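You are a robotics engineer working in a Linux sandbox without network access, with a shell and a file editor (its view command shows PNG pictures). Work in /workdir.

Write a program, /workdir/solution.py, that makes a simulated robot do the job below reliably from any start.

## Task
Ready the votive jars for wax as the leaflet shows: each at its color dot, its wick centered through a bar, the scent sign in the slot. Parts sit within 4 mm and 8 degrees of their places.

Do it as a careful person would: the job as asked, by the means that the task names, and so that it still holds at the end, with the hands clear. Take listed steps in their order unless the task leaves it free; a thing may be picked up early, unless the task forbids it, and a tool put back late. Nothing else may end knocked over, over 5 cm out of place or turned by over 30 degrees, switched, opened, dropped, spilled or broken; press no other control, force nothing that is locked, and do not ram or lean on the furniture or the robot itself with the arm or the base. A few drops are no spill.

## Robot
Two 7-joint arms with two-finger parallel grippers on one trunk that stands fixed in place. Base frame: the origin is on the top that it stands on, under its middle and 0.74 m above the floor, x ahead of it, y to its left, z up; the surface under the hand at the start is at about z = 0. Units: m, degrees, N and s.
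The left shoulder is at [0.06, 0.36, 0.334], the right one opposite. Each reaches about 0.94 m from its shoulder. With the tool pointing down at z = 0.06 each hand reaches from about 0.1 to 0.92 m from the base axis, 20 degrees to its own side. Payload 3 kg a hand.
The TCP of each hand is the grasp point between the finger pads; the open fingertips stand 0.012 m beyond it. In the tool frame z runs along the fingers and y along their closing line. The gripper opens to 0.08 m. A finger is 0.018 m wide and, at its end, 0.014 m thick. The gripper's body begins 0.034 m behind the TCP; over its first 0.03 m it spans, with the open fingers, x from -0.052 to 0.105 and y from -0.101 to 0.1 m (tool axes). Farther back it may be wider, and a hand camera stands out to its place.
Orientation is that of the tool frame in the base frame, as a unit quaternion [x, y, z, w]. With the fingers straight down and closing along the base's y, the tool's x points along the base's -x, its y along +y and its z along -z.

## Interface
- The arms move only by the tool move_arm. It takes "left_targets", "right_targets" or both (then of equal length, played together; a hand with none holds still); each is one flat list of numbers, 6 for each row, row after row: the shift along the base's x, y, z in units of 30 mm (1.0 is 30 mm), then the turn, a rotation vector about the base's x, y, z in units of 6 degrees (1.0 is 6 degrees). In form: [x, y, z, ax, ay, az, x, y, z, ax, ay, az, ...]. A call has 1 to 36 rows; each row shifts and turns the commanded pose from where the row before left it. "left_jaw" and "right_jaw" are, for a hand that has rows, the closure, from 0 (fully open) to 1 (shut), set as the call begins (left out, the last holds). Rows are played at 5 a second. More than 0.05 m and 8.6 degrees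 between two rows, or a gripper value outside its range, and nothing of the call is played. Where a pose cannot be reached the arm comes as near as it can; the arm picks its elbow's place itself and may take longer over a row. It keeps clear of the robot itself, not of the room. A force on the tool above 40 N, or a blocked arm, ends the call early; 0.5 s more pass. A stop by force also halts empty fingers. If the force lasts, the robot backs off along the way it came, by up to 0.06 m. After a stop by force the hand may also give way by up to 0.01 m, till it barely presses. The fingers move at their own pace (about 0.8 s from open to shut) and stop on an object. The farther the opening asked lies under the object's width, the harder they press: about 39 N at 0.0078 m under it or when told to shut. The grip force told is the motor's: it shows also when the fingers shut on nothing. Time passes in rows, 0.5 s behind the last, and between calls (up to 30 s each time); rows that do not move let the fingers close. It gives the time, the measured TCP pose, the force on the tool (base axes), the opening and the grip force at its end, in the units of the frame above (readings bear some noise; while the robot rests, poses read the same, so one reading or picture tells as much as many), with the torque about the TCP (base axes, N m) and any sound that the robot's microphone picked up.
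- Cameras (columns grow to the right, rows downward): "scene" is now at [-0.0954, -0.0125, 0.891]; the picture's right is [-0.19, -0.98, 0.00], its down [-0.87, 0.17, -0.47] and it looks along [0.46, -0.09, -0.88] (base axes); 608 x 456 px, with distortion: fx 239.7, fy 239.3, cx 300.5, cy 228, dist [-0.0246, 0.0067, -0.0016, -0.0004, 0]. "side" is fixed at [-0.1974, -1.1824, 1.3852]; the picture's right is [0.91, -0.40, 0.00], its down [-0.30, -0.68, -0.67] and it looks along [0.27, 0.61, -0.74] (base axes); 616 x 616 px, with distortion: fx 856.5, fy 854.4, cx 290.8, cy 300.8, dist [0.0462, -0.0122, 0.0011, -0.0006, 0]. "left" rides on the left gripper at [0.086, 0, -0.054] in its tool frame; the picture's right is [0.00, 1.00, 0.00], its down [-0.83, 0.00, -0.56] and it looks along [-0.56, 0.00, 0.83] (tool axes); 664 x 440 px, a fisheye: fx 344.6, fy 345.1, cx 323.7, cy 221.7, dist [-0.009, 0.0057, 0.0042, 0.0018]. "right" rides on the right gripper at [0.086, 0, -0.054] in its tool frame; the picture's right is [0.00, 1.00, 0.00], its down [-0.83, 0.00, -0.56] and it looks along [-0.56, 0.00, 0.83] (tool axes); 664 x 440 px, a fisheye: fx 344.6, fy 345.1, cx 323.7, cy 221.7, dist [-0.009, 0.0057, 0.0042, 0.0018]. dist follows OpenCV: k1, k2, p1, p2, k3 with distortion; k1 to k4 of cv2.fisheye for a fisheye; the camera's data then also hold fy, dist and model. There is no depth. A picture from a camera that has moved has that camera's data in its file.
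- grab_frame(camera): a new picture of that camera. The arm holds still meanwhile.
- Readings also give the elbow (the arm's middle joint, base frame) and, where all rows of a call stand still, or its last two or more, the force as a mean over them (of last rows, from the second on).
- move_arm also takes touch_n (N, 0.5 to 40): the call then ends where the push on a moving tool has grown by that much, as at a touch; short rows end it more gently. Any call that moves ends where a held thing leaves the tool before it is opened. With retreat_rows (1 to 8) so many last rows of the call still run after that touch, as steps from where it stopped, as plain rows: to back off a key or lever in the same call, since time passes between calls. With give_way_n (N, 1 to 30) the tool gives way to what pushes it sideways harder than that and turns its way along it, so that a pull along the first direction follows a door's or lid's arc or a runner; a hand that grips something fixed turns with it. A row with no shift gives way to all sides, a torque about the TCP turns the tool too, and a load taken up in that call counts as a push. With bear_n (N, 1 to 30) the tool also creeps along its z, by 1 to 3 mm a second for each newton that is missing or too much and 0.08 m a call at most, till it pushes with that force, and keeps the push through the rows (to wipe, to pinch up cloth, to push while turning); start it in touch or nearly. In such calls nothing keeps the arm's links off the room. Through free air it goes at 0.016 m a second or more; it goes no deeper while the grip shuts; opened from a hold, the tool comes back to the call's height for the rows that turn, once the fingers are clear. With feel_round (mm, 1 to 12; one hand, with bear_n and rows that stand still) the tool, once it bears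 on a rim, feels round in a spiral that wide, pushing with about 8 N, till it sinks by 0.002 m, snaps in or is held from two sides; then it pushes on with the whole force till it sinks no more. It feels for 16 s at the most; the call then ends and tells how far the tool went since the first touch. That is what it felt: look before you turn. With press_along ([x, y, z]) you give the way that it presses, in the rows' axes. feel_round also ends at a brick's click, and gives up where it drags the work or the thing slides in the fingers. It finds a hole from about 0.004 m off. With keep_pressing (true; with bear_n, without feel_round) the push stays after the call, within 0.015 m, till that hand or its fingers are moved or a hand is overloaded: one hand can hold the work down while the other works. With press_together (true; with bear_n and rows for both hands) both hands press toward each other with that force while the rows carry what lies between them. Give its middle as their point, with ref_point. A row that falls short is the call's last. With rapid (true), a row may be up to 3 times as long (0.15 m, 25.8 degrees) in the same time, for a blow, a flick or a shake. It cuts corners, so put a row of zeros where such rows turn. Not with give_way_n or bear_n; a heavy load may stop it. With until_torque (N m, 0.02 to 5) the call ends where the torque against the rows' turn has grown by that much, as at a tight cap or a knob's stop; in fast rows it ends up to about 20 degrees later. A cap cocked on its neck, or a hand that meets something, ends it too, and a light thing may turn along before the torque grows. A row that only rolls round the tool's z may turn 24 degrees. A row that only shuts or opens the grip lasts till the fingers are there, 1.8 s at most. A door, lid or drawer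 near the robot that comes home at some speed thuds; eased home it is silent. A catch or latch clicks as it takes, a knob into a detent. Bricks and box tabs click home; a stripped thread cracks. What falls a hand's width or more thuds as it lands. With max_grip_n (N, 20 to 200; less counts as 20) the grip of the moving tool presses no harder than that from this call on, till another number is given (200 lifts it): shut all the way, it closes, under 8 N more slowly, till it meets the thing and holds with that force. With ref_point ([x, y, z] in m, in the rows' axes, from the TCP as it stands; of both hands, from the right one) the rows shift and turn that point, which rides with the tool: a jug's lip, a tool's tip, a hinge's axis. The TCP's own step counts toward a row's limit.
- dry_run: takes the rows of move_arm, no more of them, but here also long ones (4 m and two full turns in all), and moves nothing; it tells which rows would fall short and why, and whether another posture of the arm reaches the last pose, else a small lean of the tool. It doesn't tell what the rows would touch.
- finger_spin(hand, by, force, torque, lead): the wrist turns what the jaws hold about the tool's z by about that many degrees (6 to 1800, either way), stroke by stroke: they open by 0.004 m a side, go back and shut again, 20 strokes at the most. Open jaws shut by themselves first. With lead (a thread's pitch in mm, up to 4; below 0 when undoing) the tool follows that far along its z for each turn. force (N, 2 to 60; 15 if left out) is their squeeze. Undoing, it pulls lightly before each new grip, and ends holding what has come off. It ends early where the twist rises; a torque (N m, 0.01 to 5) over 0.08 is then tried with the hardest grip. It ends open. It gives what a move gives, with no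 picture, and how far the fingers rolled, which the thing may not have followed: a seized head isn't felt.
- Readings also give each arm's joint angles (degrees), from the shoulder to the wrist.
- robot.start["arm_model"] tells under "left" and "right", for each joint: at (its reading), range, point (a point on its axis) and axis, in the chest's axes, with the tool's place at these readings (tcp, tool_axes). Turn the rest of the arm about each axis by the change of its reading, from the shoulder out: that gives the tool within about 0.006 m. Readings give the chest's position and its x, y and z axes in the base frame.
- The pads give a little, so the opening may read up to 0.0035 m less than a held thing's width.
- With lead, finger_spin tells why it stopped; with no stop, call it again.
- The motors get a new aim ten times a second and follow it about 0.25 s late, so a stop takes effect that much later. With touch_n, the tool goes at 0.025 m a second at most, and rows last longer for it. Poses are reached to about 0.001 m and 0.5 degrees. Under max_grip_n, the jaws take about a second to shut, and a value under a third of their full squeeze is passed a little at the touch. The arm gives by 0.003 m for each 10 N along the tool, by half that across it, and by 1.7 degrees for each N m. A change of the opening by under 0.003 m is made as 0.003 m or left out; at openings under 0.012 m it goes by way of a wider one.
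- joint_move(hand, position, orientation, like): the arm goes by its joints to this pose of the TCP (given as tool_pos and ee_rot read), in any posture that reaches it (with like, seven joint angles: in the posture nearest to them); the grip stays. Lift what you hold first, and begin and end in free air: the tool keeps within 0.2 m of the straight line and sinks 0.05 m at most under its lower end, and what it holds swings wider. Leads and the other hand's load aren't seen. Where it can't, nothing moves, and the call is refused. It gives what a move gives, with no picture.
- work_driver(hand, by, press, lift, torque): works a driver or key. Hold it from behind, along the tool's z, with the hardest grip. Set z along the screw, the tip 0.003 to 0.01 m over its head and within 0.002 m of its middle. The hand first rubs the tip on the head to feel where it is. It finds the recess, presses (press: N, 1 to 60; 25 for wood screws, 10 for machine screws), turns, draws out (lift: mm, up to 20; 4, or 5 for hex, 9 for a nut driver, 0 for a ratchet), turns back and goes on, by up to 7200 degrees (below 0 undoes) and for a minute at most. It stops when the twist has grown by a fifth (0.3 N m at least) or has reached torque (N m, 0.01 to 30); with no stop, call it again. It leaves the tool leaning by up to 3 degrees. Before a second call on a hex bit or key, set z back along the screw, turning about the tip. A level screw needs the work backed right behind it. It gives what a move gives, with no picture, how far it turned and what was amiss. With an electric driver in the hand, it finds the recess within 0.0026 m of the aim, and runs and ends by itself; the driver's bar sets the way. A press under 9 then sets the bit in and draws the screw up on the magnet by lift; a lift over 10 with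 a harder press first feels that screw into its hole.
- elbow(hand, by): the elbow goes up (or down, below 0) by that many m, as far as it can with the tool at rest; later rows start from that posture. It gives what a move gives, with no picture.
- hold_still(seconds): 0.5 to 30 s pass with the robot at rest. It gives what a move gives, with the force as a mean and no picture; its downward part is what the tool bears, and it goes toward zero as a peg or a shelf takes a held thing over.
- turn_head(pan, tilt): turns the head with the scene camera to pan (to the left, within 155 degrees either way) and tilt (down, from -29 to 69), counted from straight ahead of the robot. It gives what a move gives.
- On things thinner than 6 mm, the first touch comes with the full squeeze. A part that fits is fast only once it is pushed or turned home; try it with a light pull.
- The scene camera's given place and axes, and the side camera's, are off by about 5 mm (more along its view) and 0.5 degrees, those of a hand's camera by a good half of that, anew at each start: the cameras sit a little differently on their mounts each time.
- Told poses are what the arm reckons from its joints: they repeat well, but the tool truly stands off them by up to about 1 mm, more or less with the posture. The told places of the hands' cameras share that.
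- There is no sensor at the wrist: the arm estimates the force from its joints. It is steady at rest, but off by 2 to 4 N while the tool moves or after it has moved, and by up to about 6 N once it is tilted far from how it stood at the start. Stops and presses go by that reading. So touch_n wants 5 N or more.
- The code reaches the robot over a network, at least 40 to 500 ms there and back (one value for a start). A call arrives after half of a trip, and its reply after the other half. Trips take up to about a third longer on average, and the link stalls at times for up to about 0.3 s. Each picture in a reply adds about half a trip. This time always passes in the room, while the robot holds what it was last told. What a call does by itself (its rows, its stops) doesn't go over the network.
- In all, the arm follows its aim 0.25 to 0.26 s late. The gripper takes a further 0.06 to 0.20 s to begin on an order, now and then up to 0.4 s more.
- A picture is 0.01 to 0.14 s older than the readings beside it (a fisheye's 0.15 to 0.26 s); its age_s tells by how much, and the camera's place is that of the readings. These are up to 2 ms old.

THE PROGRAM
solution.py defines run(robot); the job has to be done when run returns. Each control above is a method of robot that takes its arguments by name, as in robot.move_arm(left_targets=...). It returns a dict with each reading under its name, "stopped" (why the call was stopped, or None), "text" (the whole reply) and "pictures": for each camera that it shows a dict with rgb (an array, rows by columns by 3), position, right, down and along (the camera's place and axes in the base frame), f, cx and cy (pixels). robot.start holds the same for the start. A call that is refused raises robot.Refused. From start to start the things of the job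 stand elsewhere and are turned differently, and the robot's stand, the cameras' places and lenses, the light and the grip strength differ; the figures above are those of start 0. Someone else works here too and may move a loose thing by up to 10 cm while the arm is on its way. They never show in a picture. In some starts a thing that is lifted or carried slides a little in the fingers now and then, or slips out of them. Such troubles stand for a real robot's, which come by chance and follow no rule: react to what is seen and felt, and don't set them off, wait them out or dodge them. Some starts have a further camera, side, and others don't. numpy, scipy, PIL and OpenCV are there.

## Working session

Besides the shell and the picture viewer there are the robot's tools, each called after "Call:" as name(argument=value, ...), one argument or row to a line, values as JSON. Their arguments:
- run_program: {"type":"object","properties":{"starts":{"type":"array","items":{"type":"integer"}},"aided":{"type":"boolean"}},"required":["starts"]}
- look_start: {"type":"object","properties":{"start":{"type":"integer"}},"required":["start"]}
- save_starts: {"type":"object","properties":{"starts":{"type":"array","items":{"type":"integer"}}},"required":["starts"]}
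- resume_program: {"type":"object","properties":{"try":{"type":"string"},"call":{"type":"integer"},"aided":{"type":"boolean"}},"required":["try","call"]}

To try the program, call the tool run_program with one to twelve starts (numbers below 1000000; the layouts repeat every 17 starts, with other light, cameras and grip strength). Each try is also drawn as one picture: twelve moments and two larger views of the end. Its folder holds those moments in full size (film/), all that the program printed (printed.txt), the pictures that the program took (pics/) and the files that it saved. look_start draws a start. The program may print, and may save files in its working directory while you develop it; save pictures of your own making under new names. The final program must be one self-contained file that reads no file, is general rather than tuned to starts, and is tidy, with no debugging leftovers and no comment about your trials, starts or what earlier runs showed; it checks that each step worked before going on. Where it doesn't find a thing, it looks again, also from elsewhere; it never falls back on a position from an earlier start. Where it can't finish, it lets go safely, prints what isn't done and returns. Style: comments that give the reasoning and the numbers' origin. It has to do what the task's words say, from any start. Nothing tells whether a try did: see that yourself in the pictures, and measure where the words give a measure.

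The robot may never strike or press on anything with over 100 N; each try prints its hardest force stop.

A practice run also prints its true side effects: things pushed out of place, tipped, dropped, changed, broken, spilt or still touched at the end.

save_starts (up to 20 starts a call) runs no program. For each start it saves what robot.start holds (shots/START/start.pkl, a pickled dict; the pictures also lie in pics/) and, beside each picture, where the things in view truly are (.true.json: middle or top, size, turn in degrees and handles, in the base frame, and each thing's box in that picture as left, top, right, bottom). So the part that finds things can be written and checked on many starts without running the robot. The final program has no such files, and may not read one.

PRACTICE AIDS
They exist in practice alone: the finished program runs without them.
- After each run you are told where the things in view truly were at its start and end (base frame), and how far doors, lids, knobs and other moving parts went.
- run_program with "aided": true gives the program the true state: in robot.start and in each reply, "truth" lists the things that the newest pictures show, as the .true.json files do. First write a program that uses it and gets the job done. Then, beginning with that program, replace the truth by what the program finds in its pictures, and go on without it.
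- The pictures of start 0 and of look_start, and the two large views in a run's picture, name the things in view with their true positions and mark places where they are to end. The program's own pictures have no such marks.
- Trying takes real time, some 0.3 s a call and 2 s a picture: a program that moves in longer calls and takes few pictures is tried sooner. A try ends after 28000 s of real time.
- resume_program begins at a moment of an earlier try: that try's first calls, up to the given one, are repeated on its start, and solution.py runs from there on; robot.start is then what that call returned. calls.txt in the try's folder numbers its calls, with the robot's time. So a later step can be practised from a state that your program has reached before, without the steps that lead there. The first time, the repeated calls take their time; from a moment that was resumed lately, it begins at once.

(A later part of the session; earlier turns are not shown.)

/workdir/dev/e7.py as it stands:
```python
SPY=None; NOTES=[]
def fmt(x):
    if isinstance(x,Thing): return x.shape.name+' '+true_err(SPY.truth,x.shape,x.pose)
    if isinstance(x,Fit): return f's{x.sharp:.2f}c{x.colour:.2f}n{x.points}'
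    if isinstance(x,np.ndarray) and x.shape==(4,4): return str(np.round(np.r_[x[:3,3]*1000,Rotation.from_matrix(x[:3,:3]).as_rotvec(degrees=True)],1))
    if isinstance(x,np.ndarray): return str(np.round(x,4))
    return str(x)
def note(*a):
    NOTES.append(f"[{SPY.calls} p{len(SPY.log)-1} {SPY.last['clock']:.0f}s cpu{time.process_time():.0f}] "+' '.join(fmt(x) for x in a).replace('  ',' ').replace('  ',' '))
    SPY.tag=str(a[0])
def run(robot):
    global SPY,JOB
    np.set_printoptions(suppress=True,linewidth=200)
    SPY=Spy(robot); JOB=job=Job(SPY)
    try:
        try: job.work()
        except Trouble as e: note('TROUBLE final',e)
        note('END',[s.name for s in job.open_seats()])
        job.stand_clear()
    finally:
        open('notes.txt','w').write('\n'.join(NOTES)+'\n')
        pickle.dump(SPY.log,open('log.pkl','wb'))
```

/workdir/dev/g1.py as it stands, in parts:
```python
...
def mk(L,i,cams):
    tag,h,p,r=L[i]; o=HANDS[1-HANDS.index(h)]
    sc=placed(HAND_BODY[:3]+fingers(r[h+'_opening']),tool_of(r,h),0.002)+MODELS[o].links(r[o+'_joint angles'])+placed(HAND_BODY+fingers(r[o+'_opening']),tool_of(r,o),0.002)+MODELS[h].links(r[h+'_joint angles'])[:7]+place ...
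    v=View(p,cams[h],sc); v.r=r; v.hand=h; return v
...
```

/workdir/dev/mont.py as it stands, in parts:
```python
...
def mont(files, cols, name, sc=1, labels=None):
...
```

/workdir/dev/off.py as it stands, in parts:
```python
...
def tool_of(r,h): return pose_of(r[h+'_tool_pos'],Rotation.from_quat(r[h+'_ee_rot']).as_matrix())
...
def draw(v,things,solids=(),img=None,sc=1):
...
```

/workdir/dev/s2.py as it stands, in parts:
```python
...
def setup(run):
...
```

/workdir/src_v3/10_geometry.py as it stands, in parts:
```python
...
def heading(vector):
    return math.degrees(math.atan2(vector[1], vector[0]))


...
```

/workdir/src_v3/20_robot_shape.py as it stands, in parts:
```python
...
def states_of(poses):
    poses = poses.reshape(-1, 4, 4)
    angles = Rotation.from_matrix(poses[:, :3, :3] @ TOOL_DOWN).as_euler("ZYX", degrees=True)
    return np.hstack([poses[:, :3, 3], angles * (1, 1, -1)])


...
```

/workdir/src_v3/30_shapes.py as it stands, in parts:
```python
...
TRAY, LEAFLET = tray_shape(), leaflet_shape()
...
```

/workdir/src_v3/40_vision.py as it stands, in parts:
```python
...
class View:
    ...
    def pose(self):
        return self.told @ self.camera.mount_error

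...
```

View /workdir/v/m.png

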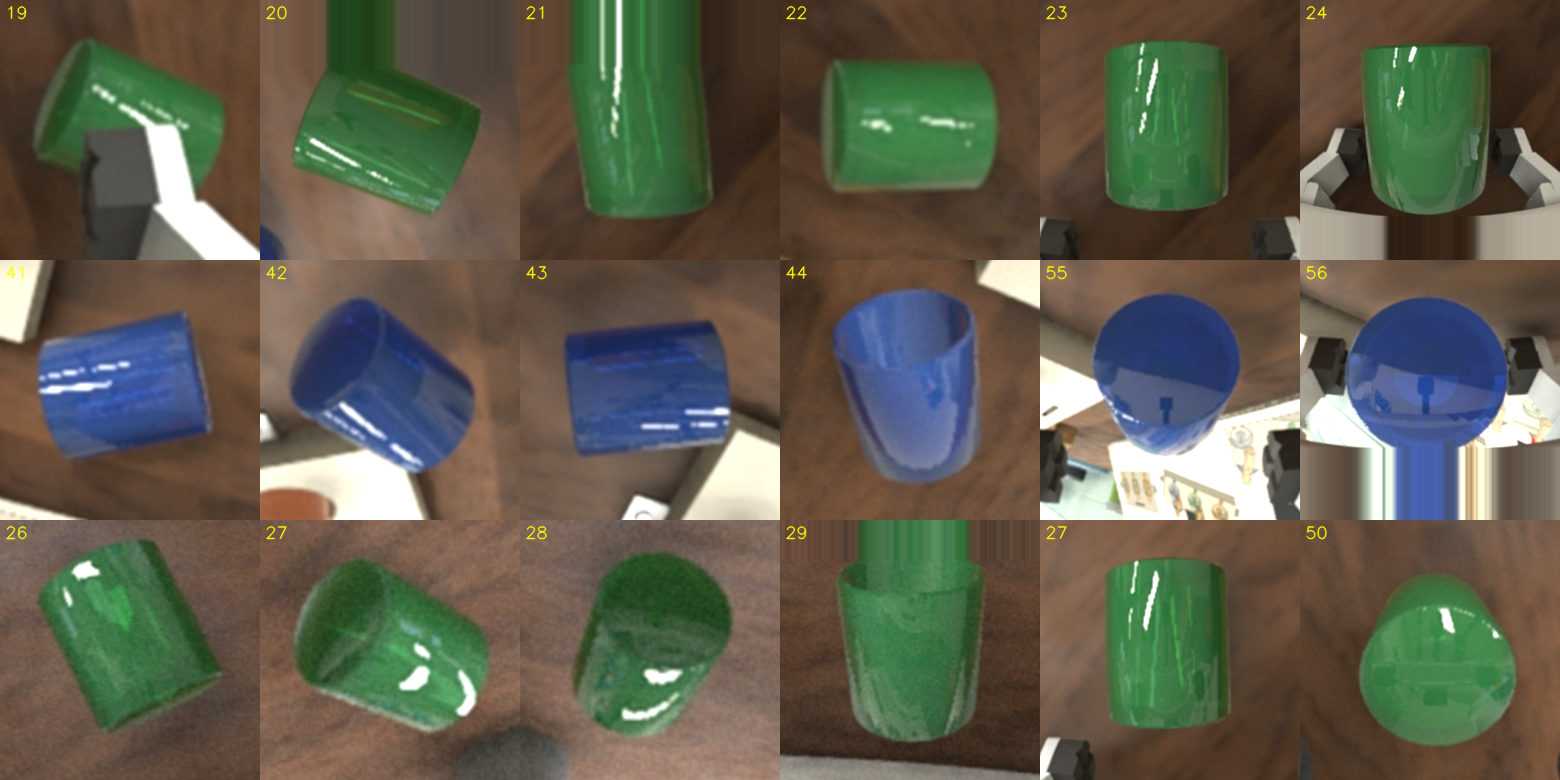

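```bash
cd /workdir; for s in 12 13; do echo == $s; sed -E 's/ cpu[0-9]+//; s/stopped in row ([0-9]+).*the too?/STOP\1/' runs/017_start$s/notes.txt | awk '/plan sign/{f=1} f' | grep -v 'None \[\| refit \(amber\|green\|blue\|wick\|bar\)' | cut -c1-150 | head -34; done; grep -h 'later\|plan bar' runs/017_start15/notes.txt | cut -c1-120
```

```text
== 12
[295 p62 463s] plan sign 1.86 right [ 0.5322 -0.0111 0.0721 74.8595 -0.8501 -0.1482] -> [0.4084 0.2808 0.01 ]
[302 p63 473s] refit sign err[-0.1 1.1 0.6] y-0.1 t1/0 s1.00c0.91n66 
[305 p64 477s] refit sign err[-0.1 0.9 0.6] y-0.2 t1/0 s0.97c0.88n66 
[306 p64 480s] held [ 1. -0. -0.1 -0. 0. -0. ] 0.0041
[309 p65 483s] load sign err[0.2 1. 0.1] y0.4 t1/0 s1.00c0.86n57 [-0.3 1. 0.2 -0. 0.1 0.1] 0.0041
[313 p66 489s] load sign err[0.3 0.6 0.1] y-0.1 t0/1 s0.95c0.97n58 [-0.3 0. 0. 0. -0. 0. ] 0.0041
[313 p66 489s] tray s1.00c0.92n62 [-0.9 0.2 0.6]
[318 p66 496s] down [ 0.7 1.1 12.8] STOP5 [1.3, -0.4, -0.4]
[323 p67 499s] load sign err[0.1 1.3 0.4] y-0.4 t1/1 s0.93c0.97n57 [-0.2 0.1 -0.1 0.3 -0.2 0.1] 0.0041
[323 p67 499s] tray s0.98c0.92n63 [-0.7 0.1 0.6]
[328 p67 507s] down [ 0.6 -0. 12. ] STOP5 [0.6, 0.1, 0.8]
[333 p68 510s] TRUE slide scent sign [-0.5 1.2 1.7] tilt 1 at [0.409 0.281 0.063]
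[333 p68 510s] load sign err[0.6 1.2 0.1] y-0.7 t1/1 s0.95c0.95n56 [-0.6 0.1 -0.4 0.1 -0.7 0.1] 0.0041
[333 p68 510s] tray s0.98c0.93n62 [-0.8 0.1 0.6]
[338 p68 518s] down [ 0.9 0.5 11.8] STOP5 [-0.4, -1.0, 0.2]
[343 p69 522s] load sign err[ 0.1 1.8 -0.9] y0.1 t1/1 s0.98c0.96n48 [-0.6 -0.2 -0.4 0.2 -0.6 -0.2] 0.0041
[343 p69 522s] tray s1.00c0.92n61 [-0.7 0.2 0.4]
[347 p69 528s] down [ 0.2 1.7 15. ] STOP4 [0.5, -1.0, -0.3]
[352 p70 531s] load sign err[ 0.4 2.2 -0.6] y0.2 t0/1 s0.96c0.96n49 [-0. 0.1 -0. -0.2 -0.1 0.2] 0.0041
[352 p70 531s] tray s1.00c0.92n60 [-0.7 0.2 0.6]
[357 p70 538s] down [ 1. 0.9 11.7] STOP4 [1.0, 0.1, 0.1]
[362 p71 542s] TRUE slide scent sign [0.1 1.4 1.4] tilt 2 at [0.409 0.28 0.065]
[362 p71 542s] load sign err[-0. 1.8 -1.4] y0.1 t1/2 s0.94c0.97n49 [-0.5 0. -0.3 -0.1 -0.5 0. ] 0.0041
[362 p71 542s] tray s1.00c0.90n62 [-1. 0.1 0.6]
[365 p71 547s] down [-0.3 1.6 14.5] STOP5 [0.1, -1.1, 0.0]
[366 p71 548s] TROUBLE the sign stops 14 mm above its place
[370 p72 565s] load sign err[ 1.8 1.4 -1.3] y-0.4 t0/1 s1.00c1.00n48 [-0.1 0. -0. 0. -0. -0. ] 0.0041
[374 p72 570s] down [ 1.2 0.2 -0.9] STOP4 [0.2, 0.4, -0.8]
[378 p73 575s] refit sign err[0.4 1.3 0.2] y0.1 t0/0 s0.99c1.00n82 
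[378 p73 575s] plan sign 1.53 right [ 0.4105 -0.0207 0.0641 -179.945 -15.0003 -0.0067] -> [0.4084 0.2808 0.01 ]
[383 p74 583s] refit sign err[-0.2 1.1 0.6] y-0.3 t0/0 s1.00c0.55n82 
[387 p75 588s] refit sign err[-0.4 1. 0.9] y-0.1 t0/0 s1.00c0.63n56 
[388 p75 591s] held [-0.4 -0. 0.1 0. -0.2 -0. ] 0.0041
[391 p76 593s] load sign err[0.1 0.7 0.9] y-0.3 t0/0 s1.00c0.72n38 [-0.2 1. -0.2 -0.4 -0.3 0.1] 0.0041
== 13
[283 p59 404s] plan sign 3.1 right [ 0.4567 -0.2258 0.0726 91.1821 -29.8665 -0.3312] -> [0.4088 0.0299 0.01 ]
[288 p60 410s] refit sign err[0.3 1.2 1.3] y0.0 t0/0 s1.00c0.99n36 
[292 p61 415s] refit sign err[0.2 1. 1.4] y-0.0 t0/0 s0.88c0.93n26 
[293 p61 418s] held [ 0.1 0. -0.1 0. -0.2 0. ] 0.004
[296 p62 420s] load sign err[0. 1.3 0.6] y0.2 t0/0 s0.97c0.87n39 [ 0.3 0.8 -0.1 0.1 -0.2 -0. ] 0.004
[300 p63 425s] load sign err[-0.2 1.2 1.4] y0.0 t1/0 s0.95c0.84n39 [ 0.2 0. -0.1 -0.1 -0.1 0.1] 0.004
[300 p63 425s] tray s1.00c1.00n44 [-1.6 0.9 0.6]
[303 p63 429s] down [ 0.3 1.4 16.2] STOP4 [-0.4, -1.5, 0.2]
[308 p64 432s] load sign err[-0.3 0.9 1. ] y0.0 t0/1 s0.95c0.87n38 [ 0.1 0.1 -0. -0. -0. -0. ] 0.004
[308 p64 432s] tray s1.00c0.98n48 [-1.5 0.9 0.8]
[311 p64 436s] down [-0. 1.5 15.9] STOP4 [0.4, -0.3, 0.4]
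[316 p65 439s] load sign err[-0.4 1.4 1.4] y-0.1 t0/1 s0.92c0.89n38 [-0.1 -0. 0.1 -0.1 0.2 0. ] 0.004
[316 p65 439s] tray s1.00c0.98n47 [-1.7 0.9 0.7]
[319 p65 443s] down [ 0. 1. 15.6] STOP4 [-0.2, -0.3, 0.5]
[324 p66 446s] load sign err[-0.9 1.4 0.6] y0.3 t1/1 s0.92c0.83n38 [ 0.2 -0.1 0.1 -0.5 0.1 0.2] 0.004
[324 p66 446s] tray s1.00c1.00n45 [-1.7 0.8 0.7]
[327 p66 450s] down [ 0.1 1.5 15.4] STOP5 [-0.1, -1.3, 1.1]
[332 p67 453s] load sign err[0. 2. 0.4] y0.1 t1/1 s0.97c0.85n39 [-0.2 -0.1 0.1 -0.1 0.2 0. ] 0.0042
[332 p67 453s] tray s1.00c0.99n52 [-1.8 0.8 0.8]
[335 p67 458s] down [ 0.4 1.6 15.2] STOP5 [-0.4, -0.2, -0.7]
[340 p68 460s] load sign err[-0.5 1.6 0.5] y0.0 t0/1 s0.95c0.89n39 [-0.1 0. 0.1 0.1 0.1 -0.1] 0.0042
[340 p68 460s] tray s1.00c0.97n50 [-1.7 0.9 0.8]
[343 p68 465s] down [ 0.5 1.3 15.2] STOP4 [-0.8, -2.1, 0.9]
[344 p68 466s] TROUBLE the sign stops 15 mm above its place
[348 p69 479s] held? s0.82c0.81n39 1.98 s0.97c0.88n35 2.11
[348 p69 479s] load sign err[-0.5 1.1 1.6] y-0.1 t0/1 s0.82c0.81n39 [ 0.1 -0.1 -0.1 0.3 -0.1 -0.2] 0.0042
[351 p69 483s] down [ 0.6 -0.2 1. ] STOP3 [-0.4, -2.7, 1.0]
[355 p70 487s] refit sign err[22. 24.2 27. ] y-1.0 t0/90 s0.28c-0.13n71 GONE
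[372 p74 513s] refit sign err[22. 24.2 27. ] y-1.0 t0/90 s0.16c-0.02n281 GONE
[372 p74 513s] found sign err[0.6 0.3 0.9] y-0.4 t90/90 s0.99c0.99n312
[372 p74 513s] later sign [ 0.2386 -0.2757 0.0039] inf
[372 p74 513s] plan sign 8.31 left [ 0.2631 -0.2997 0.0157 135.551 -19.9611 -0.0149] -> [ 0.3012 -0.293 0.04 ]
[72 p15 102s cpu62] later bar [ 0.4838 -0.1197 0.01 ] inf
[246 p52 444s cpu93] plan bar 0.94 left [ 0.3726 -0.32  0.0185 -22.7517 -15.0672 0.0733] -> [ 0.3479 -0.1203 0.068 ]
[270 p57 488s cpu95] plan bar 2.11 left [ 0.3076 -0.4011 0.0182 -108.3489 -14.9872 0.0611] -> [ 0.3479 -0.0203 0.068 ]
```

```bash
cd /workdir/dev; cat > g4.py <<'E'
from g1 import *
ims=[];lab=[]
for run,ids in (('017_start13',(63,66)),('017_start12',(66,80))):
    b,vs,use,T=setup(run); cams={v.hand:v.camera for v in vs}
    L=pickle.load(open(f'/workdir/runs/{run}/log.pkl','rb'))
    print(run,'tray',b.tray.pose[:3,3],heading(b.tray.pose[:3,0]),[ (t['name'],t['centre']) for t in T if 'tray' in t['name'] or 'slot' in t['name']])
    for h in cams: print(h,fmt(cams[h].mount_error) if 0 else np.r_[cams[h].mount_error[:3,3]*1000,Rotation.from_matrix(cams[h].mount_error[:3,:3]).as_rotvec(degrees=True)])
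    for i in ids:
        v=mk(L,i,cams); t=[t for t in v.r['truth'] if t['name']=='scent sign']; print(i,v.hand,t,states_of(tool_of(v.r,v.hand)))
        ims.append(draw(v,[(TRAY,b.tray.pose)],sc=2)[100:800,200:1100]); lab.append(str(i))
mont(ims,2,'/workdir/v/m.png',0.9,lab)
E
python3 g4.py
```

```text
017_start13 tray [0.35 0.03 0.  ] 0.0472904909527024 []
right [-1.347  0.971  4.79  -0.406  0.304 -0.087]
left [ 0.712 -0.788 -2.228 -0.557  0.128  0.424]
63 right [{'name': 'scent sign', 'centre': [0.409, 0.029, 0.061], 'size': [0.08, 0.005, 0.06], 'yaw': -90.0, 'tilt': 0, 'foot_top_z': [0.031, 0.092]}] [[  0.409  -0.003   0.096  89.928 -29.92   -0.271]]
66 right [{'name': 'scent sign', 'centre': [0.41, 0.029, 0.061], 'size': [0.08, 0.005, 0.06], 'yaw': -90.0, 'tilt': 1, 'foot_top_z': [0.03, 0.091]}] [[  0.409  -0.003   0.096  90.271 -29.821   0.072]]
017_start12 tray [0.35  0.281 0.   ] 0.03947808050299479 []
right [ 0.931  3.256  0.57  -0.135  0.032 -0.264]
left [-0.12  -0.358  3.048 -0.198 -0.307  0.101]
66 right [{'name': 'scent sign', 'centre': [0.409, 0.281, 0.061], 'size': [0.08, 0.005, 0.06], 'yaw': -90.0, 'tilt': 1, 'foot_top_z': [0.03, 0.092]}] [[ 0.409  0.251  0.095 89.919 -0.     0.162]]
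80 right [{'name': 'scent sign', 'centre': [0.409, 0.283, 0.062], 'size': [0.08, 0.005, 0.06], 'yaw': 90.0, 'tilt': 1, 'foot_top_z': [0.031, 0.092]}] [[  0.409   0.251   0.096  90.141 -15.687   0.428]]
```

View /workdir/v/m.png

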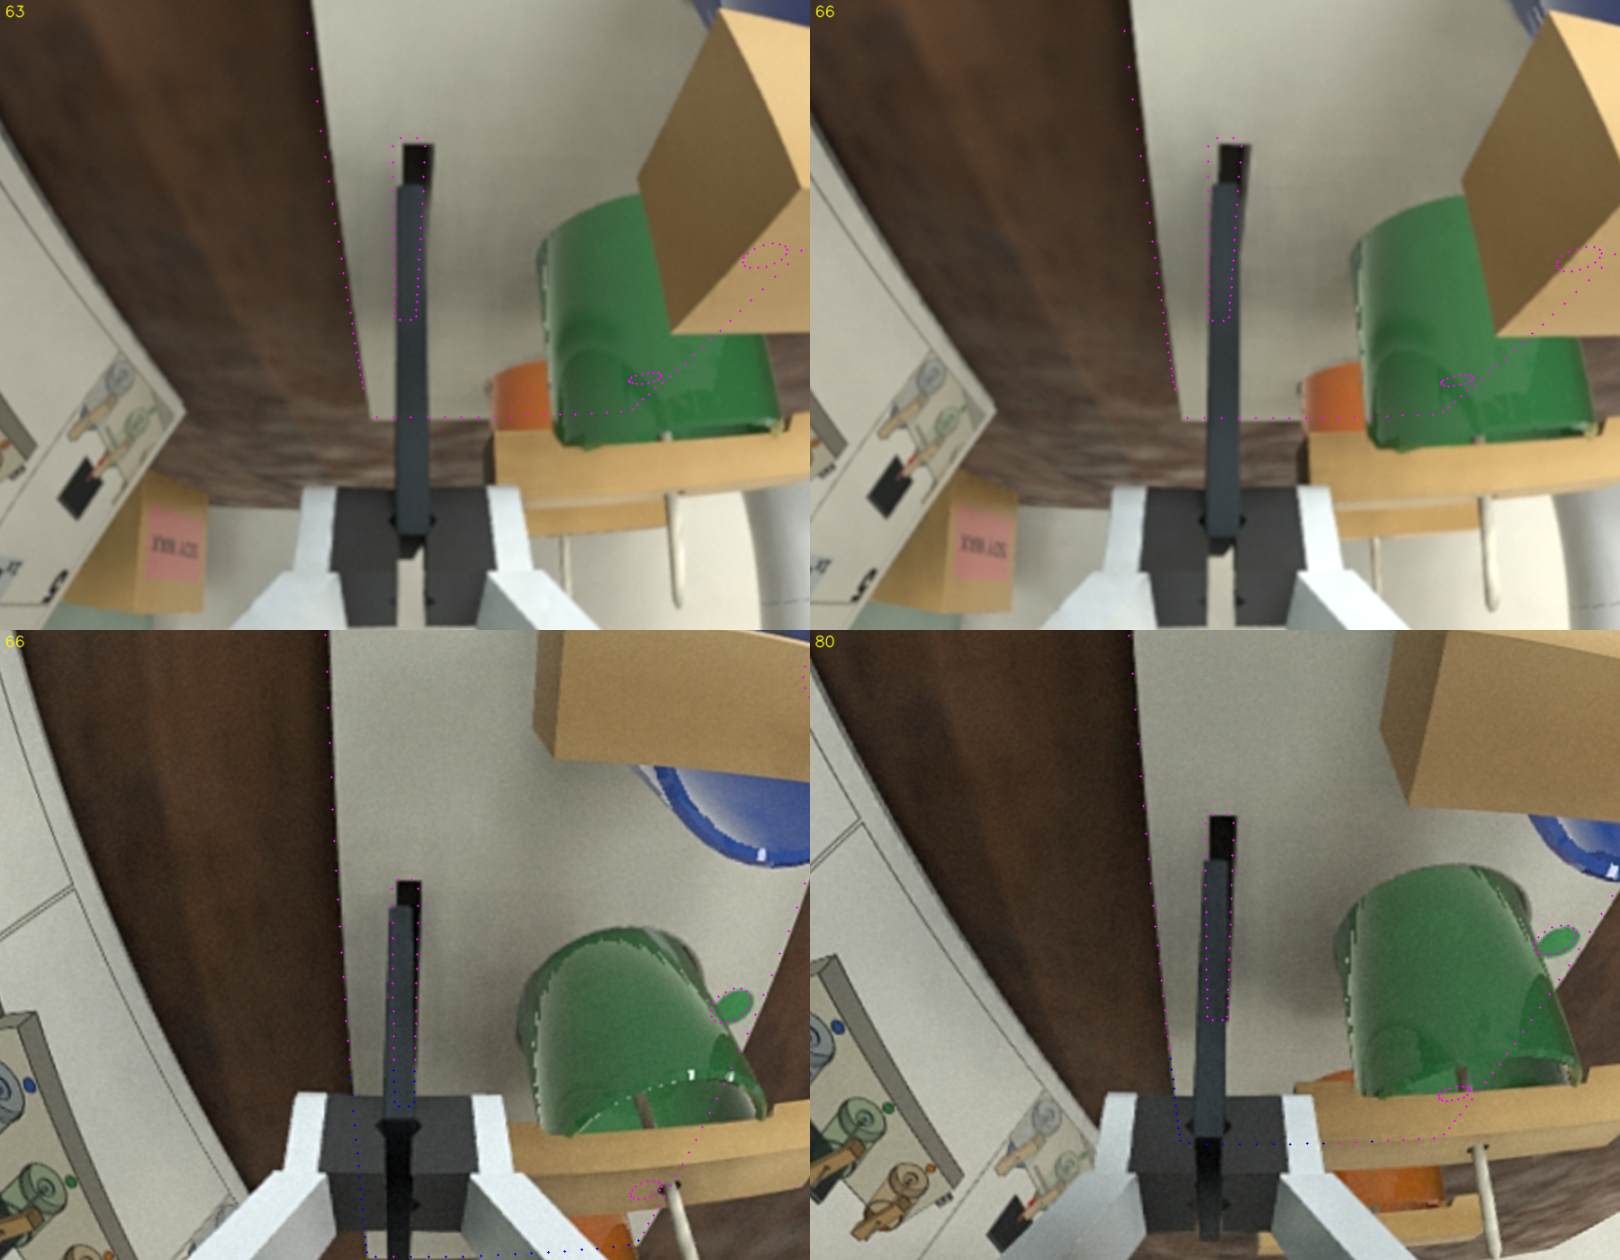

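```bash
cd /workdir; sed -E 's/ cpu[0-9]+//; s/stopped in row ([0-9]+).*the too?/STOP\1/' runs/017_start13/notes.txt | awk '/plan sign/{f=1} f' | grep ' down ' | head -18 | cut -c1-90; for r in 016_start0 016_start1 016_start5 016_start7 016_start8 017_start9 017_start11 017_start14 017_start16 014_start2 014_start4; do echo $r; sed -E 's/ cpu[0-9]+//; s/stopped in row ([0-9]+).*the too?/STOP\1/' runs/$r/notes.txt | awk '/plan sign/{f=1} f' | grep 'plan sign\| tray \|STOP' | cut -d' ' -f4- | cut -c1-75 | paste -sd'|' | cut -c1-420; done
```

```text
[301 p63 427s] down [-0.7 2. 22.4] None [0.0, 0.0, -0.8]
[302 p63 428s] down [-0.3 1. 17.9] None [0.3, -0.3, -0.3]
[303 p63 429s] down [ 0.3 1.4 16.2] STOP4 [-0.4, -1.5, 0.2]
[309 p64 434s] down [-0.3 1.7 22.1] None [0.0, -1.3, 0.3]
[310 p64 435s] down [-0.1 1.3 17.8] None [0.3, -1.3, 1.1]
[311 p64 436s] down [-0. 1.5 15.9] STOP4 [0.4, -0.3, 0.4]
[317 p65 441s] down [-0.4 2.4 22.6] None [0.3, -1.5, -0.7]
[318 p65 442s] down [-0.8 0.9 17.4] None [-0.1, 0.1, -1.0]
[319 p65 443s] down [ 0. 1. 15.6] STOP4 [-0.2, -0.3, 0.5]
[325 p66 448s] down [-0.5 1.9 21.9] None [-0.6, 0.4, -0.3]
[326 p66 449s] down [-0.6 1.5 18.7] None [-0.3, -1.2, 0.1]
[327 p66 450s] down [ 0.1 1.5 15.4] STOP5 [-0.1, -1.3, 1.1]
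[333 p67 455s] down [-2. 2. 21.9] None [-0.1, -1.0, 0.1]
[334 p67 456s] down [ 0.9 1.4 18.7] None [-1.0, -1.3, -0.2]
[335 p67 458s] down [ 0.4 1.6 15.2] STOP5 [-0.4, -0.2, -0.7]
[341 p68 462s] down [-1. 1.4 22.1] None [0.6, 0.2, 0.4]
[342 p68 463s] down [-0.2 1. 17.8] None [-0.2, -0.9, 0.5]
[343 p68 465s] down [ 0.5 1.3 15.2] STOP4 [-0.8, -2.1, 0.9]
016_start0
plan sign 2.21 right [ 0.551 -0.2909 0.0726 85.0345 15.0164 -0.1059] -> [ 0|tray s0.98c0.83n56 [-0.8 0.9 1.2]|down [0.5 1.2 0.2] STOP5 [-0.8, -1.2, 3.0]
016_start1
plan sign 2.28 right [ 0.4677 -0.5242 0.0724 -81.858 14.9046 0.292 ] -> [ 0|tray s0.84c0.84n73 [0.8 0.8 0.4]|down [ 0.6 1.9 -0.4] STOP6 [-1.9, 2.6, -0.2]
016_start5
plan sign 2.52 right [ 0.4557 -0.3558 0.0702 -80.4836 15.2836 0.2098] -> [ |tray s1.00c0.80n60 [-0.4 -0. 0.3]|down [-0.1 0.9 -0.9] STOP6 [0.1, -2.6, 0.7]|down [0.1 1. 0.9] STOP3 [0.3, 1.7, 0.6]|tray s1.00c0.87n91 [-0.6 0.4 -0. ]|tray s1.00c0.96n94 [-0.5 0.2 -0.4]
016_start7
plan sign 2.64 right [ 0.5106 -0.2353 0.0725 -62.7618 14.9403 0.089 ] -> [0|tray s0.98c0.78n61 [-0.3 1.3 0.2]|down [ 0.1 -1.6 13.2] STOP5 [0.1, -1.4, 1.3]|tray s1.00c0.91n76 [-0.4 1.4 0.1]|down [ 0.5 -1.6 13.5] STOP3 [-0.9, 0.7, 3.9]|tray s0.99c0.87n77 [-0.3 1.6 0.1]|down [ 0.6 -1.9 13.5] STOP5 [-2.0, -2.9, 1.4]|tray s0.97c0.92n75 [-0.1 1.3 0. ]|down [-0. 4. -2.2] STOP5 [-0.4, -1.7, 2.3]
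016_start8
plan sign 3.37 right [ 0.4579 -0.1904 0.0731 80.2744 15.0755 0.0779] -> [0.|tray s0.95c0.75n59 [ 0.2 -0.3 1.2]|down [-0.3 -1.8 15.6] STOP4 [0.9, -0.6, 0.2]|tray s0.97c0.78n59 [ 0.3 -0.4 1.1]|down [ 0.1 -1.7 15.8] STOP4 [0.8, -1.3, 1.3]|tray s0.90c0.77n60 [ 0.2 -0.1 1.2]|down [-0.2 -1.2 15.7] STOP5 [-0.6, -0.7, 0.9]|tray s0.92c0.78n60 [ 0.2 -0.2 1.2]|down [-0.2 1.4 0.3] STOP5 [1.7, -3.2, 2.8]
017_start9
plan sign 2.15 right [ 0.5441 -0.2753 0.0729 -64.9261 14.8227 -0.1675] -> [|tray s1.00c0.84n57 [-0.3 1.2 1. ]|down [ 0.8 -1.7 15.5] STOP4 [-0.9, -0.7, 1.6]|tray s1.00c0.89n77 [-0.3 1.2 1. ]|down [ 0.7 -2.1 15.2] STOP5 [-1.1, 1.0, 1.2]|tray s1.00c0.88n76 [-0.5 1.1 1. ]|down [-0.2 -1.5 14.7] STOP5 [1.0, -1.6, -0.2]|tray s1.00c0.86n59 [-0.4 1.4 1.1]|down [ 0.6 -2. 14.9] STOP4 [0.1, 0.6, 1.8]|tray s0.99c0.87n76 [-0.3 1.4
017_start11
plan sign 3.07 right [ 0.4447 -0.342 0.0735 80.8247 14.5462 0.4725] -> [ 0.|tray s1.00c0.84n56 [-1.3 0.1 1. ]|down [ 0.3 2.1 -0.5] STOP6 [0.2, 0.3, 1.9]
017_start14
plan sign 2.82 right [ 0.5189 -0.28  0.0728 -78.8372 14.8079 -0.3184] -> [ |tray s0.98c0.81n57 [-0.2 -0.2 0.5]|down [-0.2 -2.6 15.9] STOP5 [-0.8, 1.3, -0.4]|tray s0.98c0.82n61 [-0.1 -0.2 0.4]|down [ 0. 2.3 -0.5] STOP5 [-1.3, -0.8, -0.1]|down [0.8 0.8 0.6] STOP3 [-1.4, 0.4, 0.9]|tray s1.00c0.84n128 [-0.2 -0.3 0.4]|tray s1.00c0.93n113 [-0.3 -0.4 0.6]
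017_start16
plan sign 2.91 right [ 0.5443 -0.2379 0.0723 72.9336 -29.8287 -0.1433] -> [|tray s0.98c0.62n53 [-0.2 0.5 0.5]|down [-0. 2.3 16.3] STOP4 [-0.8, -2.0, -0.5]|tray s0.98c0.69n53 [-0.5 0.5 0.5]|down [ 0.4 2.1 16.8] STOP4 [-1.2, -2.4, -1.6]|tray s1.00c0.62n53 [-0.3 0.1 0.4]|down [-0.7 2.3 16.2] STOP4 [-2.5, -2.0, -2.2]|tray s1.00c0.69n53 [-0.2 0.5 0.5]|down [ 0.2 -1.1 1.1] STOP3 [-3.1, -1.4, -0.6]
014_start2
plan sign 2.44 right [ 0.5126 -0.3637 0.0727 83.4748 14.8459 0.2457] -> [ 0|tray s0.98c0.82n53 [-0.2 0.8 0.8]|down [ 1.1 1.6 -0.5] STOP6 [-1.4, 1.0, 1.8]
014_start4
plan sign 2.3 left [ 0.4623 -0.2602 0.072 -88.1123 0.2221 0.3785] -> [ 0.40|tray s0.96c0.84n54 [0.4 0.2 0.1]|down [0.2 1.2 0.3] STOP6 [0.1, -1.8, -0.5]
```

```bash
cd /workdir; sed -n 297,304p runs/017_start13/calls.txt; cat > solution.py <<'E'
import numpy as np, pickle
def run(robot):
    np.set_printoptions(precision=2,suppress=True)
    r=robot.start; P=lambda r:np.array(r['right_tool_pos']); p0=P(r); pics=[]
    def go(r,goal,n,**k):
        d=(goal-P(r))/0.03/n
        return robot.move_arm(right_targets=[*d,0,0,0]*n,**k)
    print('p0',p0*1000)
    for dx in (0,-0.5,-1,-1.5,-2,-2.5,0.5,1,1.5,2):
        g=p0+(dx/1000,0,0)
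        r=go(r,g+(0,0,0.003),2); r=go(r,g,2,touch_n=9); r=robot.hold_still(seconds=0.5); a=P(r)
        pic=robot.grab_frame(camera='right')['pictures']['right']; pics.append(pic)
        r=go(r,g-(0,0,0.008),4,touch_n=9)
        print(dx,'hover',(a-p0)*1000,'cam',np.array(pic['position'])*1000,'end',(P(r)-p0)*1000,bool(r['stopped']))
        r=go(r,P(r)*(1,1,0)+(0,0,p0[2]+0.003),3)
    for dx in (0,2.0):
        g=p0+(dx/1000,0,0)
        r=go(r,g,2); r=go(r,g-(0,0,0.008),4,touch_n=9); t=r['clock']
        r=robot.move_arm(right_targets=[0]*12,bear_n=8,feel_round=3,press_along=[0,0,-1])
        print('feel',dx,(P(r)-p0)*1000,r['clock']-t,r['stopped'],r['text'][:500])
        pics.append(robot.grab_frame(camera='right')['pictures']['right'])
        r=go(r,P(r)*(1,1,0)+(0,0,p0[2]+0.003),5)
    pickle.dump(pics,open('pics.pkl','wb'))
E
```

```text
297 421.0 s dry_run
298 424.2 s move_arm
299 425.3 s hold_still
300 425.4 s grab_frame
301 426.8 s move_arm
302 428.0 s move_arm
303 429.4 s move_arm
304 430.2 s move_arm
```

Call:
resume_program(
  try="017_start13",
  call=302,
)

```text
start 13: the program ran to its end; ended at 521 s after 70 calls; force stops 0; side effects: scent sign is still touched; picture: runs/018_start13/film.png
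truly, at the start (base frame, m): amber votive jar middle [0.214, 0.151, 0.031], turned -61.0 degrees; tabbed wick middle [0.12, -0.064, 0.045], turned -86.0 degrees; wick bar middle [0.39, -0.198, 0.007], turned 57.0 degrees; green votive jar middle [0.443, 0.223, 0.031], turned -179.0 degrees; tabbed wick middle [0.241, -0.204, 0.045], turned -114.0 degrees; wick bar middle [0.414, -0.315, 0.007], turned 163.0 degrees; blue votive jar middle [0.324, 0.382, 0.031], turned -178.0 degrees; tabbed wick middle [0.271, -0.356, 0.045], turned -79.0 degrees; wick bar middle [0.45, -0.392, 0.007], turned 166.0 degrees; scent sign middle [0.455, -0.194, 0.038], turned -89.0 degrees; leaflet middle [0.608, 0.012, 0.133], turned -96.0 degrees; scent oil tin middle [0.699, -0.47, 0.055], turned 0.0 degrees; sign block middle [0.455, -0.194, 0.013], turned -89.0 degrees; soy wax box middle [0.689, 0.53, 0.07], turned -84.0 degrees
truly, at the end (base frame, m): amber votive jar middle [0.349, 0.13, 0.041], turned 14.0 degrees; tabbed wick middle [0.35, 0.031, 0.063], turned -93.0 degrees; wick bar middle [0.35, 0.03, 0.075], turned 180.0 degrees; green votive jar middle [0.35, 0.031, 0.041], turned -179.0 degrees; tabbed wick middle [0.35, -0.07, 0.063], turned -119.0 degrees; wick bar middle [0.349, 0.129, 0.075], turned 0.0 degrees; blue votive jar middle [0.349, -0.07, 0.041], turned 168.0 degrees; tabbed wick middle [0.35, 0.13, 0.063], turned -83.0 degrees; wick bar middle [0.349, -0.07, 0.075], turned 179.0 degrees; scent sign middle [0.41, 0.037, 0.067], turned -90.0 degrees; leaflet middle [0.608, 0.012, 0.133], turned -96.0 degrees; sign block middle [0.455, -0.194, 0.013], turned -89.0 degrees
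p0 [407.9  -5.9  88.9]
0 hover [-0.2  0.1  0. ] cam [ 408.2 -107.    85.9] end [-0.3  0.3 -1.8] True
-0.5 hover [-0.5  0.1  0. ] cam [ 407.9 -107.2   85.8] end [-1.2 -0.3 -1.8] True
-1 hover [-1.4  0.6  0.3] cam [ 407.1 -106.7   86.3] end [-1.5  0.5 -1.7] True
-1.5 hover [-1.6  0.6  0.3] cam [ 407.2 -106.7   86.4] end [-1.4  0.8 -1.9] True
-2 hover [-2.1 -0.2  0.8] cam [ 406.4 -107.6   86.8] end [-2.4  0.7 -2. ] True
-2.5 hover [-2.6  0.4  0.7] cam [ 406.3 -106.6   86.4] end [-2.5  0.4 -2.2] True
0.5 hover [ 0.9 -0.5  0.3] cam [ 409.5 -107.6   86.1] end [ 1.1 -0.6 -2. ] True
1 hover [ 0.9 -0.4 -0.7] cam [ 409.3 -107.8   85.4] end [ 0.8 -0.6 -2. ] True
1.5 hover [ 1.7  0.2 -0.1] cam [ 410.3 -107.    85.9] end [ 1.6  0.2 -2.1] True
2 hover [ 1.7 -0.8  0.5] cam [ 410.3 -108.3   86.5] end [ 2.3 -0.1 -2. ] True
feel 0 [ -0.8  -7.3 -15. ] 10.100000000000023 None clock: 497.6
left_tool_pos: [0.3597, 0.3602, 0.5206]
left_ee_rot: [-0.001, 0.966, 0.001, -0.26]
left_wrist_force: [-0.7, 1.3, -1.1]
left_mean force: [-0.3, 1.41, -0.97]
left_ft_torque: [0.03, -0.01, -0.06]
left_opening: 0.0402
left_grasp_force: 0.1
left_joint angles: [8.0, -24.6, -6.1, 113.6, -1.2, 120.9, 2.9]
left_elbow: [0.0051, 0.3759, 0.6561]
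right_tool_pos: [0.4071, -0.0132, 0.0739]
right_ee_rot: [-0.675, 0.675, 0.207, 0.213]
right_wrist_force: [-0.1, -1.6, 8.4]
right_mean force: [-1.93, -0
feel 2.0 [ 2.3  3.3 -4.5] 17.19999999999999 None clock: 519.0
left_tool_pos: [0.3597, 0.3601, 0.5206]
left_ee_rot: [-0.001, 0.966, 0.001, -0.259]
left_wrist_force: [-0.5, 1.2, -1.0]
left_mean force: [-0.43, 1.26, -1.0]
left_ft_torque: [0.03, 0.01, -0.06]
left_opening: 0.0402
left_grasp_force: 0.0
left_joint angles: [7.9, -24.6, -6.1, 113.6, -1.2, 120.9, 2.9]
left_elbow: [0.0051, 0.3759, 0.6561]
right_tool_pos: [0.4102, -0.0026, 0.0844]
right_ee_rot: [0.682, -0.67, -0.209, -0.208]
right_wrist_force: [-1.6, -2.5, 8.8]
right_mean force: [-1.25, -
```

```bash
cd /workdir; ls; ls src dev runs; wc -l src/*.py; cat dev/build.sh
```

```text
dev
pics
runs
shots
solution.py
src
src_v1
src_v2
src_v3
start0
v
dev:
b1.py
b2.py
b3.py
b4.py
build.sh
c1.py
e1.py
e2.py
e3.py
e4.py
e5.py
e6.py
e7.py
e8.py
ed.py
g0.py
g1.py
g2.py
g3.py
g4.py
h1.py
logm.py
logm2.py
mont.py
off.py
p1.py
p2.py
p3.py
p4.py
p5.py
s1.py
s2.py
s3.py
s4.py
s5.py
s6.py
spy.py
sum.py
t1.py
t2.py
t3.py
t4.py
t5.py
t6.py
t7.py
t8.py
vis0.py
w1.py
w2.py
xlib.py

runs:
002_start10
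003_start5
004_start4
005_start3
006_start13
007_start0
008_start1
008_start10
008_start11
008_start12
008_start13
008_start14
008_start5
008_start7
008_start9
009_start0
009_start14
010_start2
011_start2
012_start2
012_start3
012_start4
013_start0
013_start10
013_start2
013_start3
013_start4
014_start0
014_start2
014_start4
015_start19
015_start20
016_start0
016_start1
016_start5
016_start6
016_start7
016_start8
017_start11
017_start12
017_start13
017_start14
017_start15
017_start16
017_start6
017_start9
018_start13

src:
10_geometry.py
20_robot_shape.py
30_shapes.py
40_vision.py
50_arm.py
60_bench.py
70_handling.py
80_job.py
   184 src/10_geometry.py
   150 src/20_robot_shape.py
   242 src/30_shapes.py
   540 src/40_vision.py
   269 src/50_arm.py
   331 src/60_bench.py
   277 src/70_handling.py
   233 src/80_job.py
  2226 total
#!/bin/bash
cd /workdir; cat src/*.py dev/spy.py dev/e7.py > solution.py; python3 -c "import solution"
```

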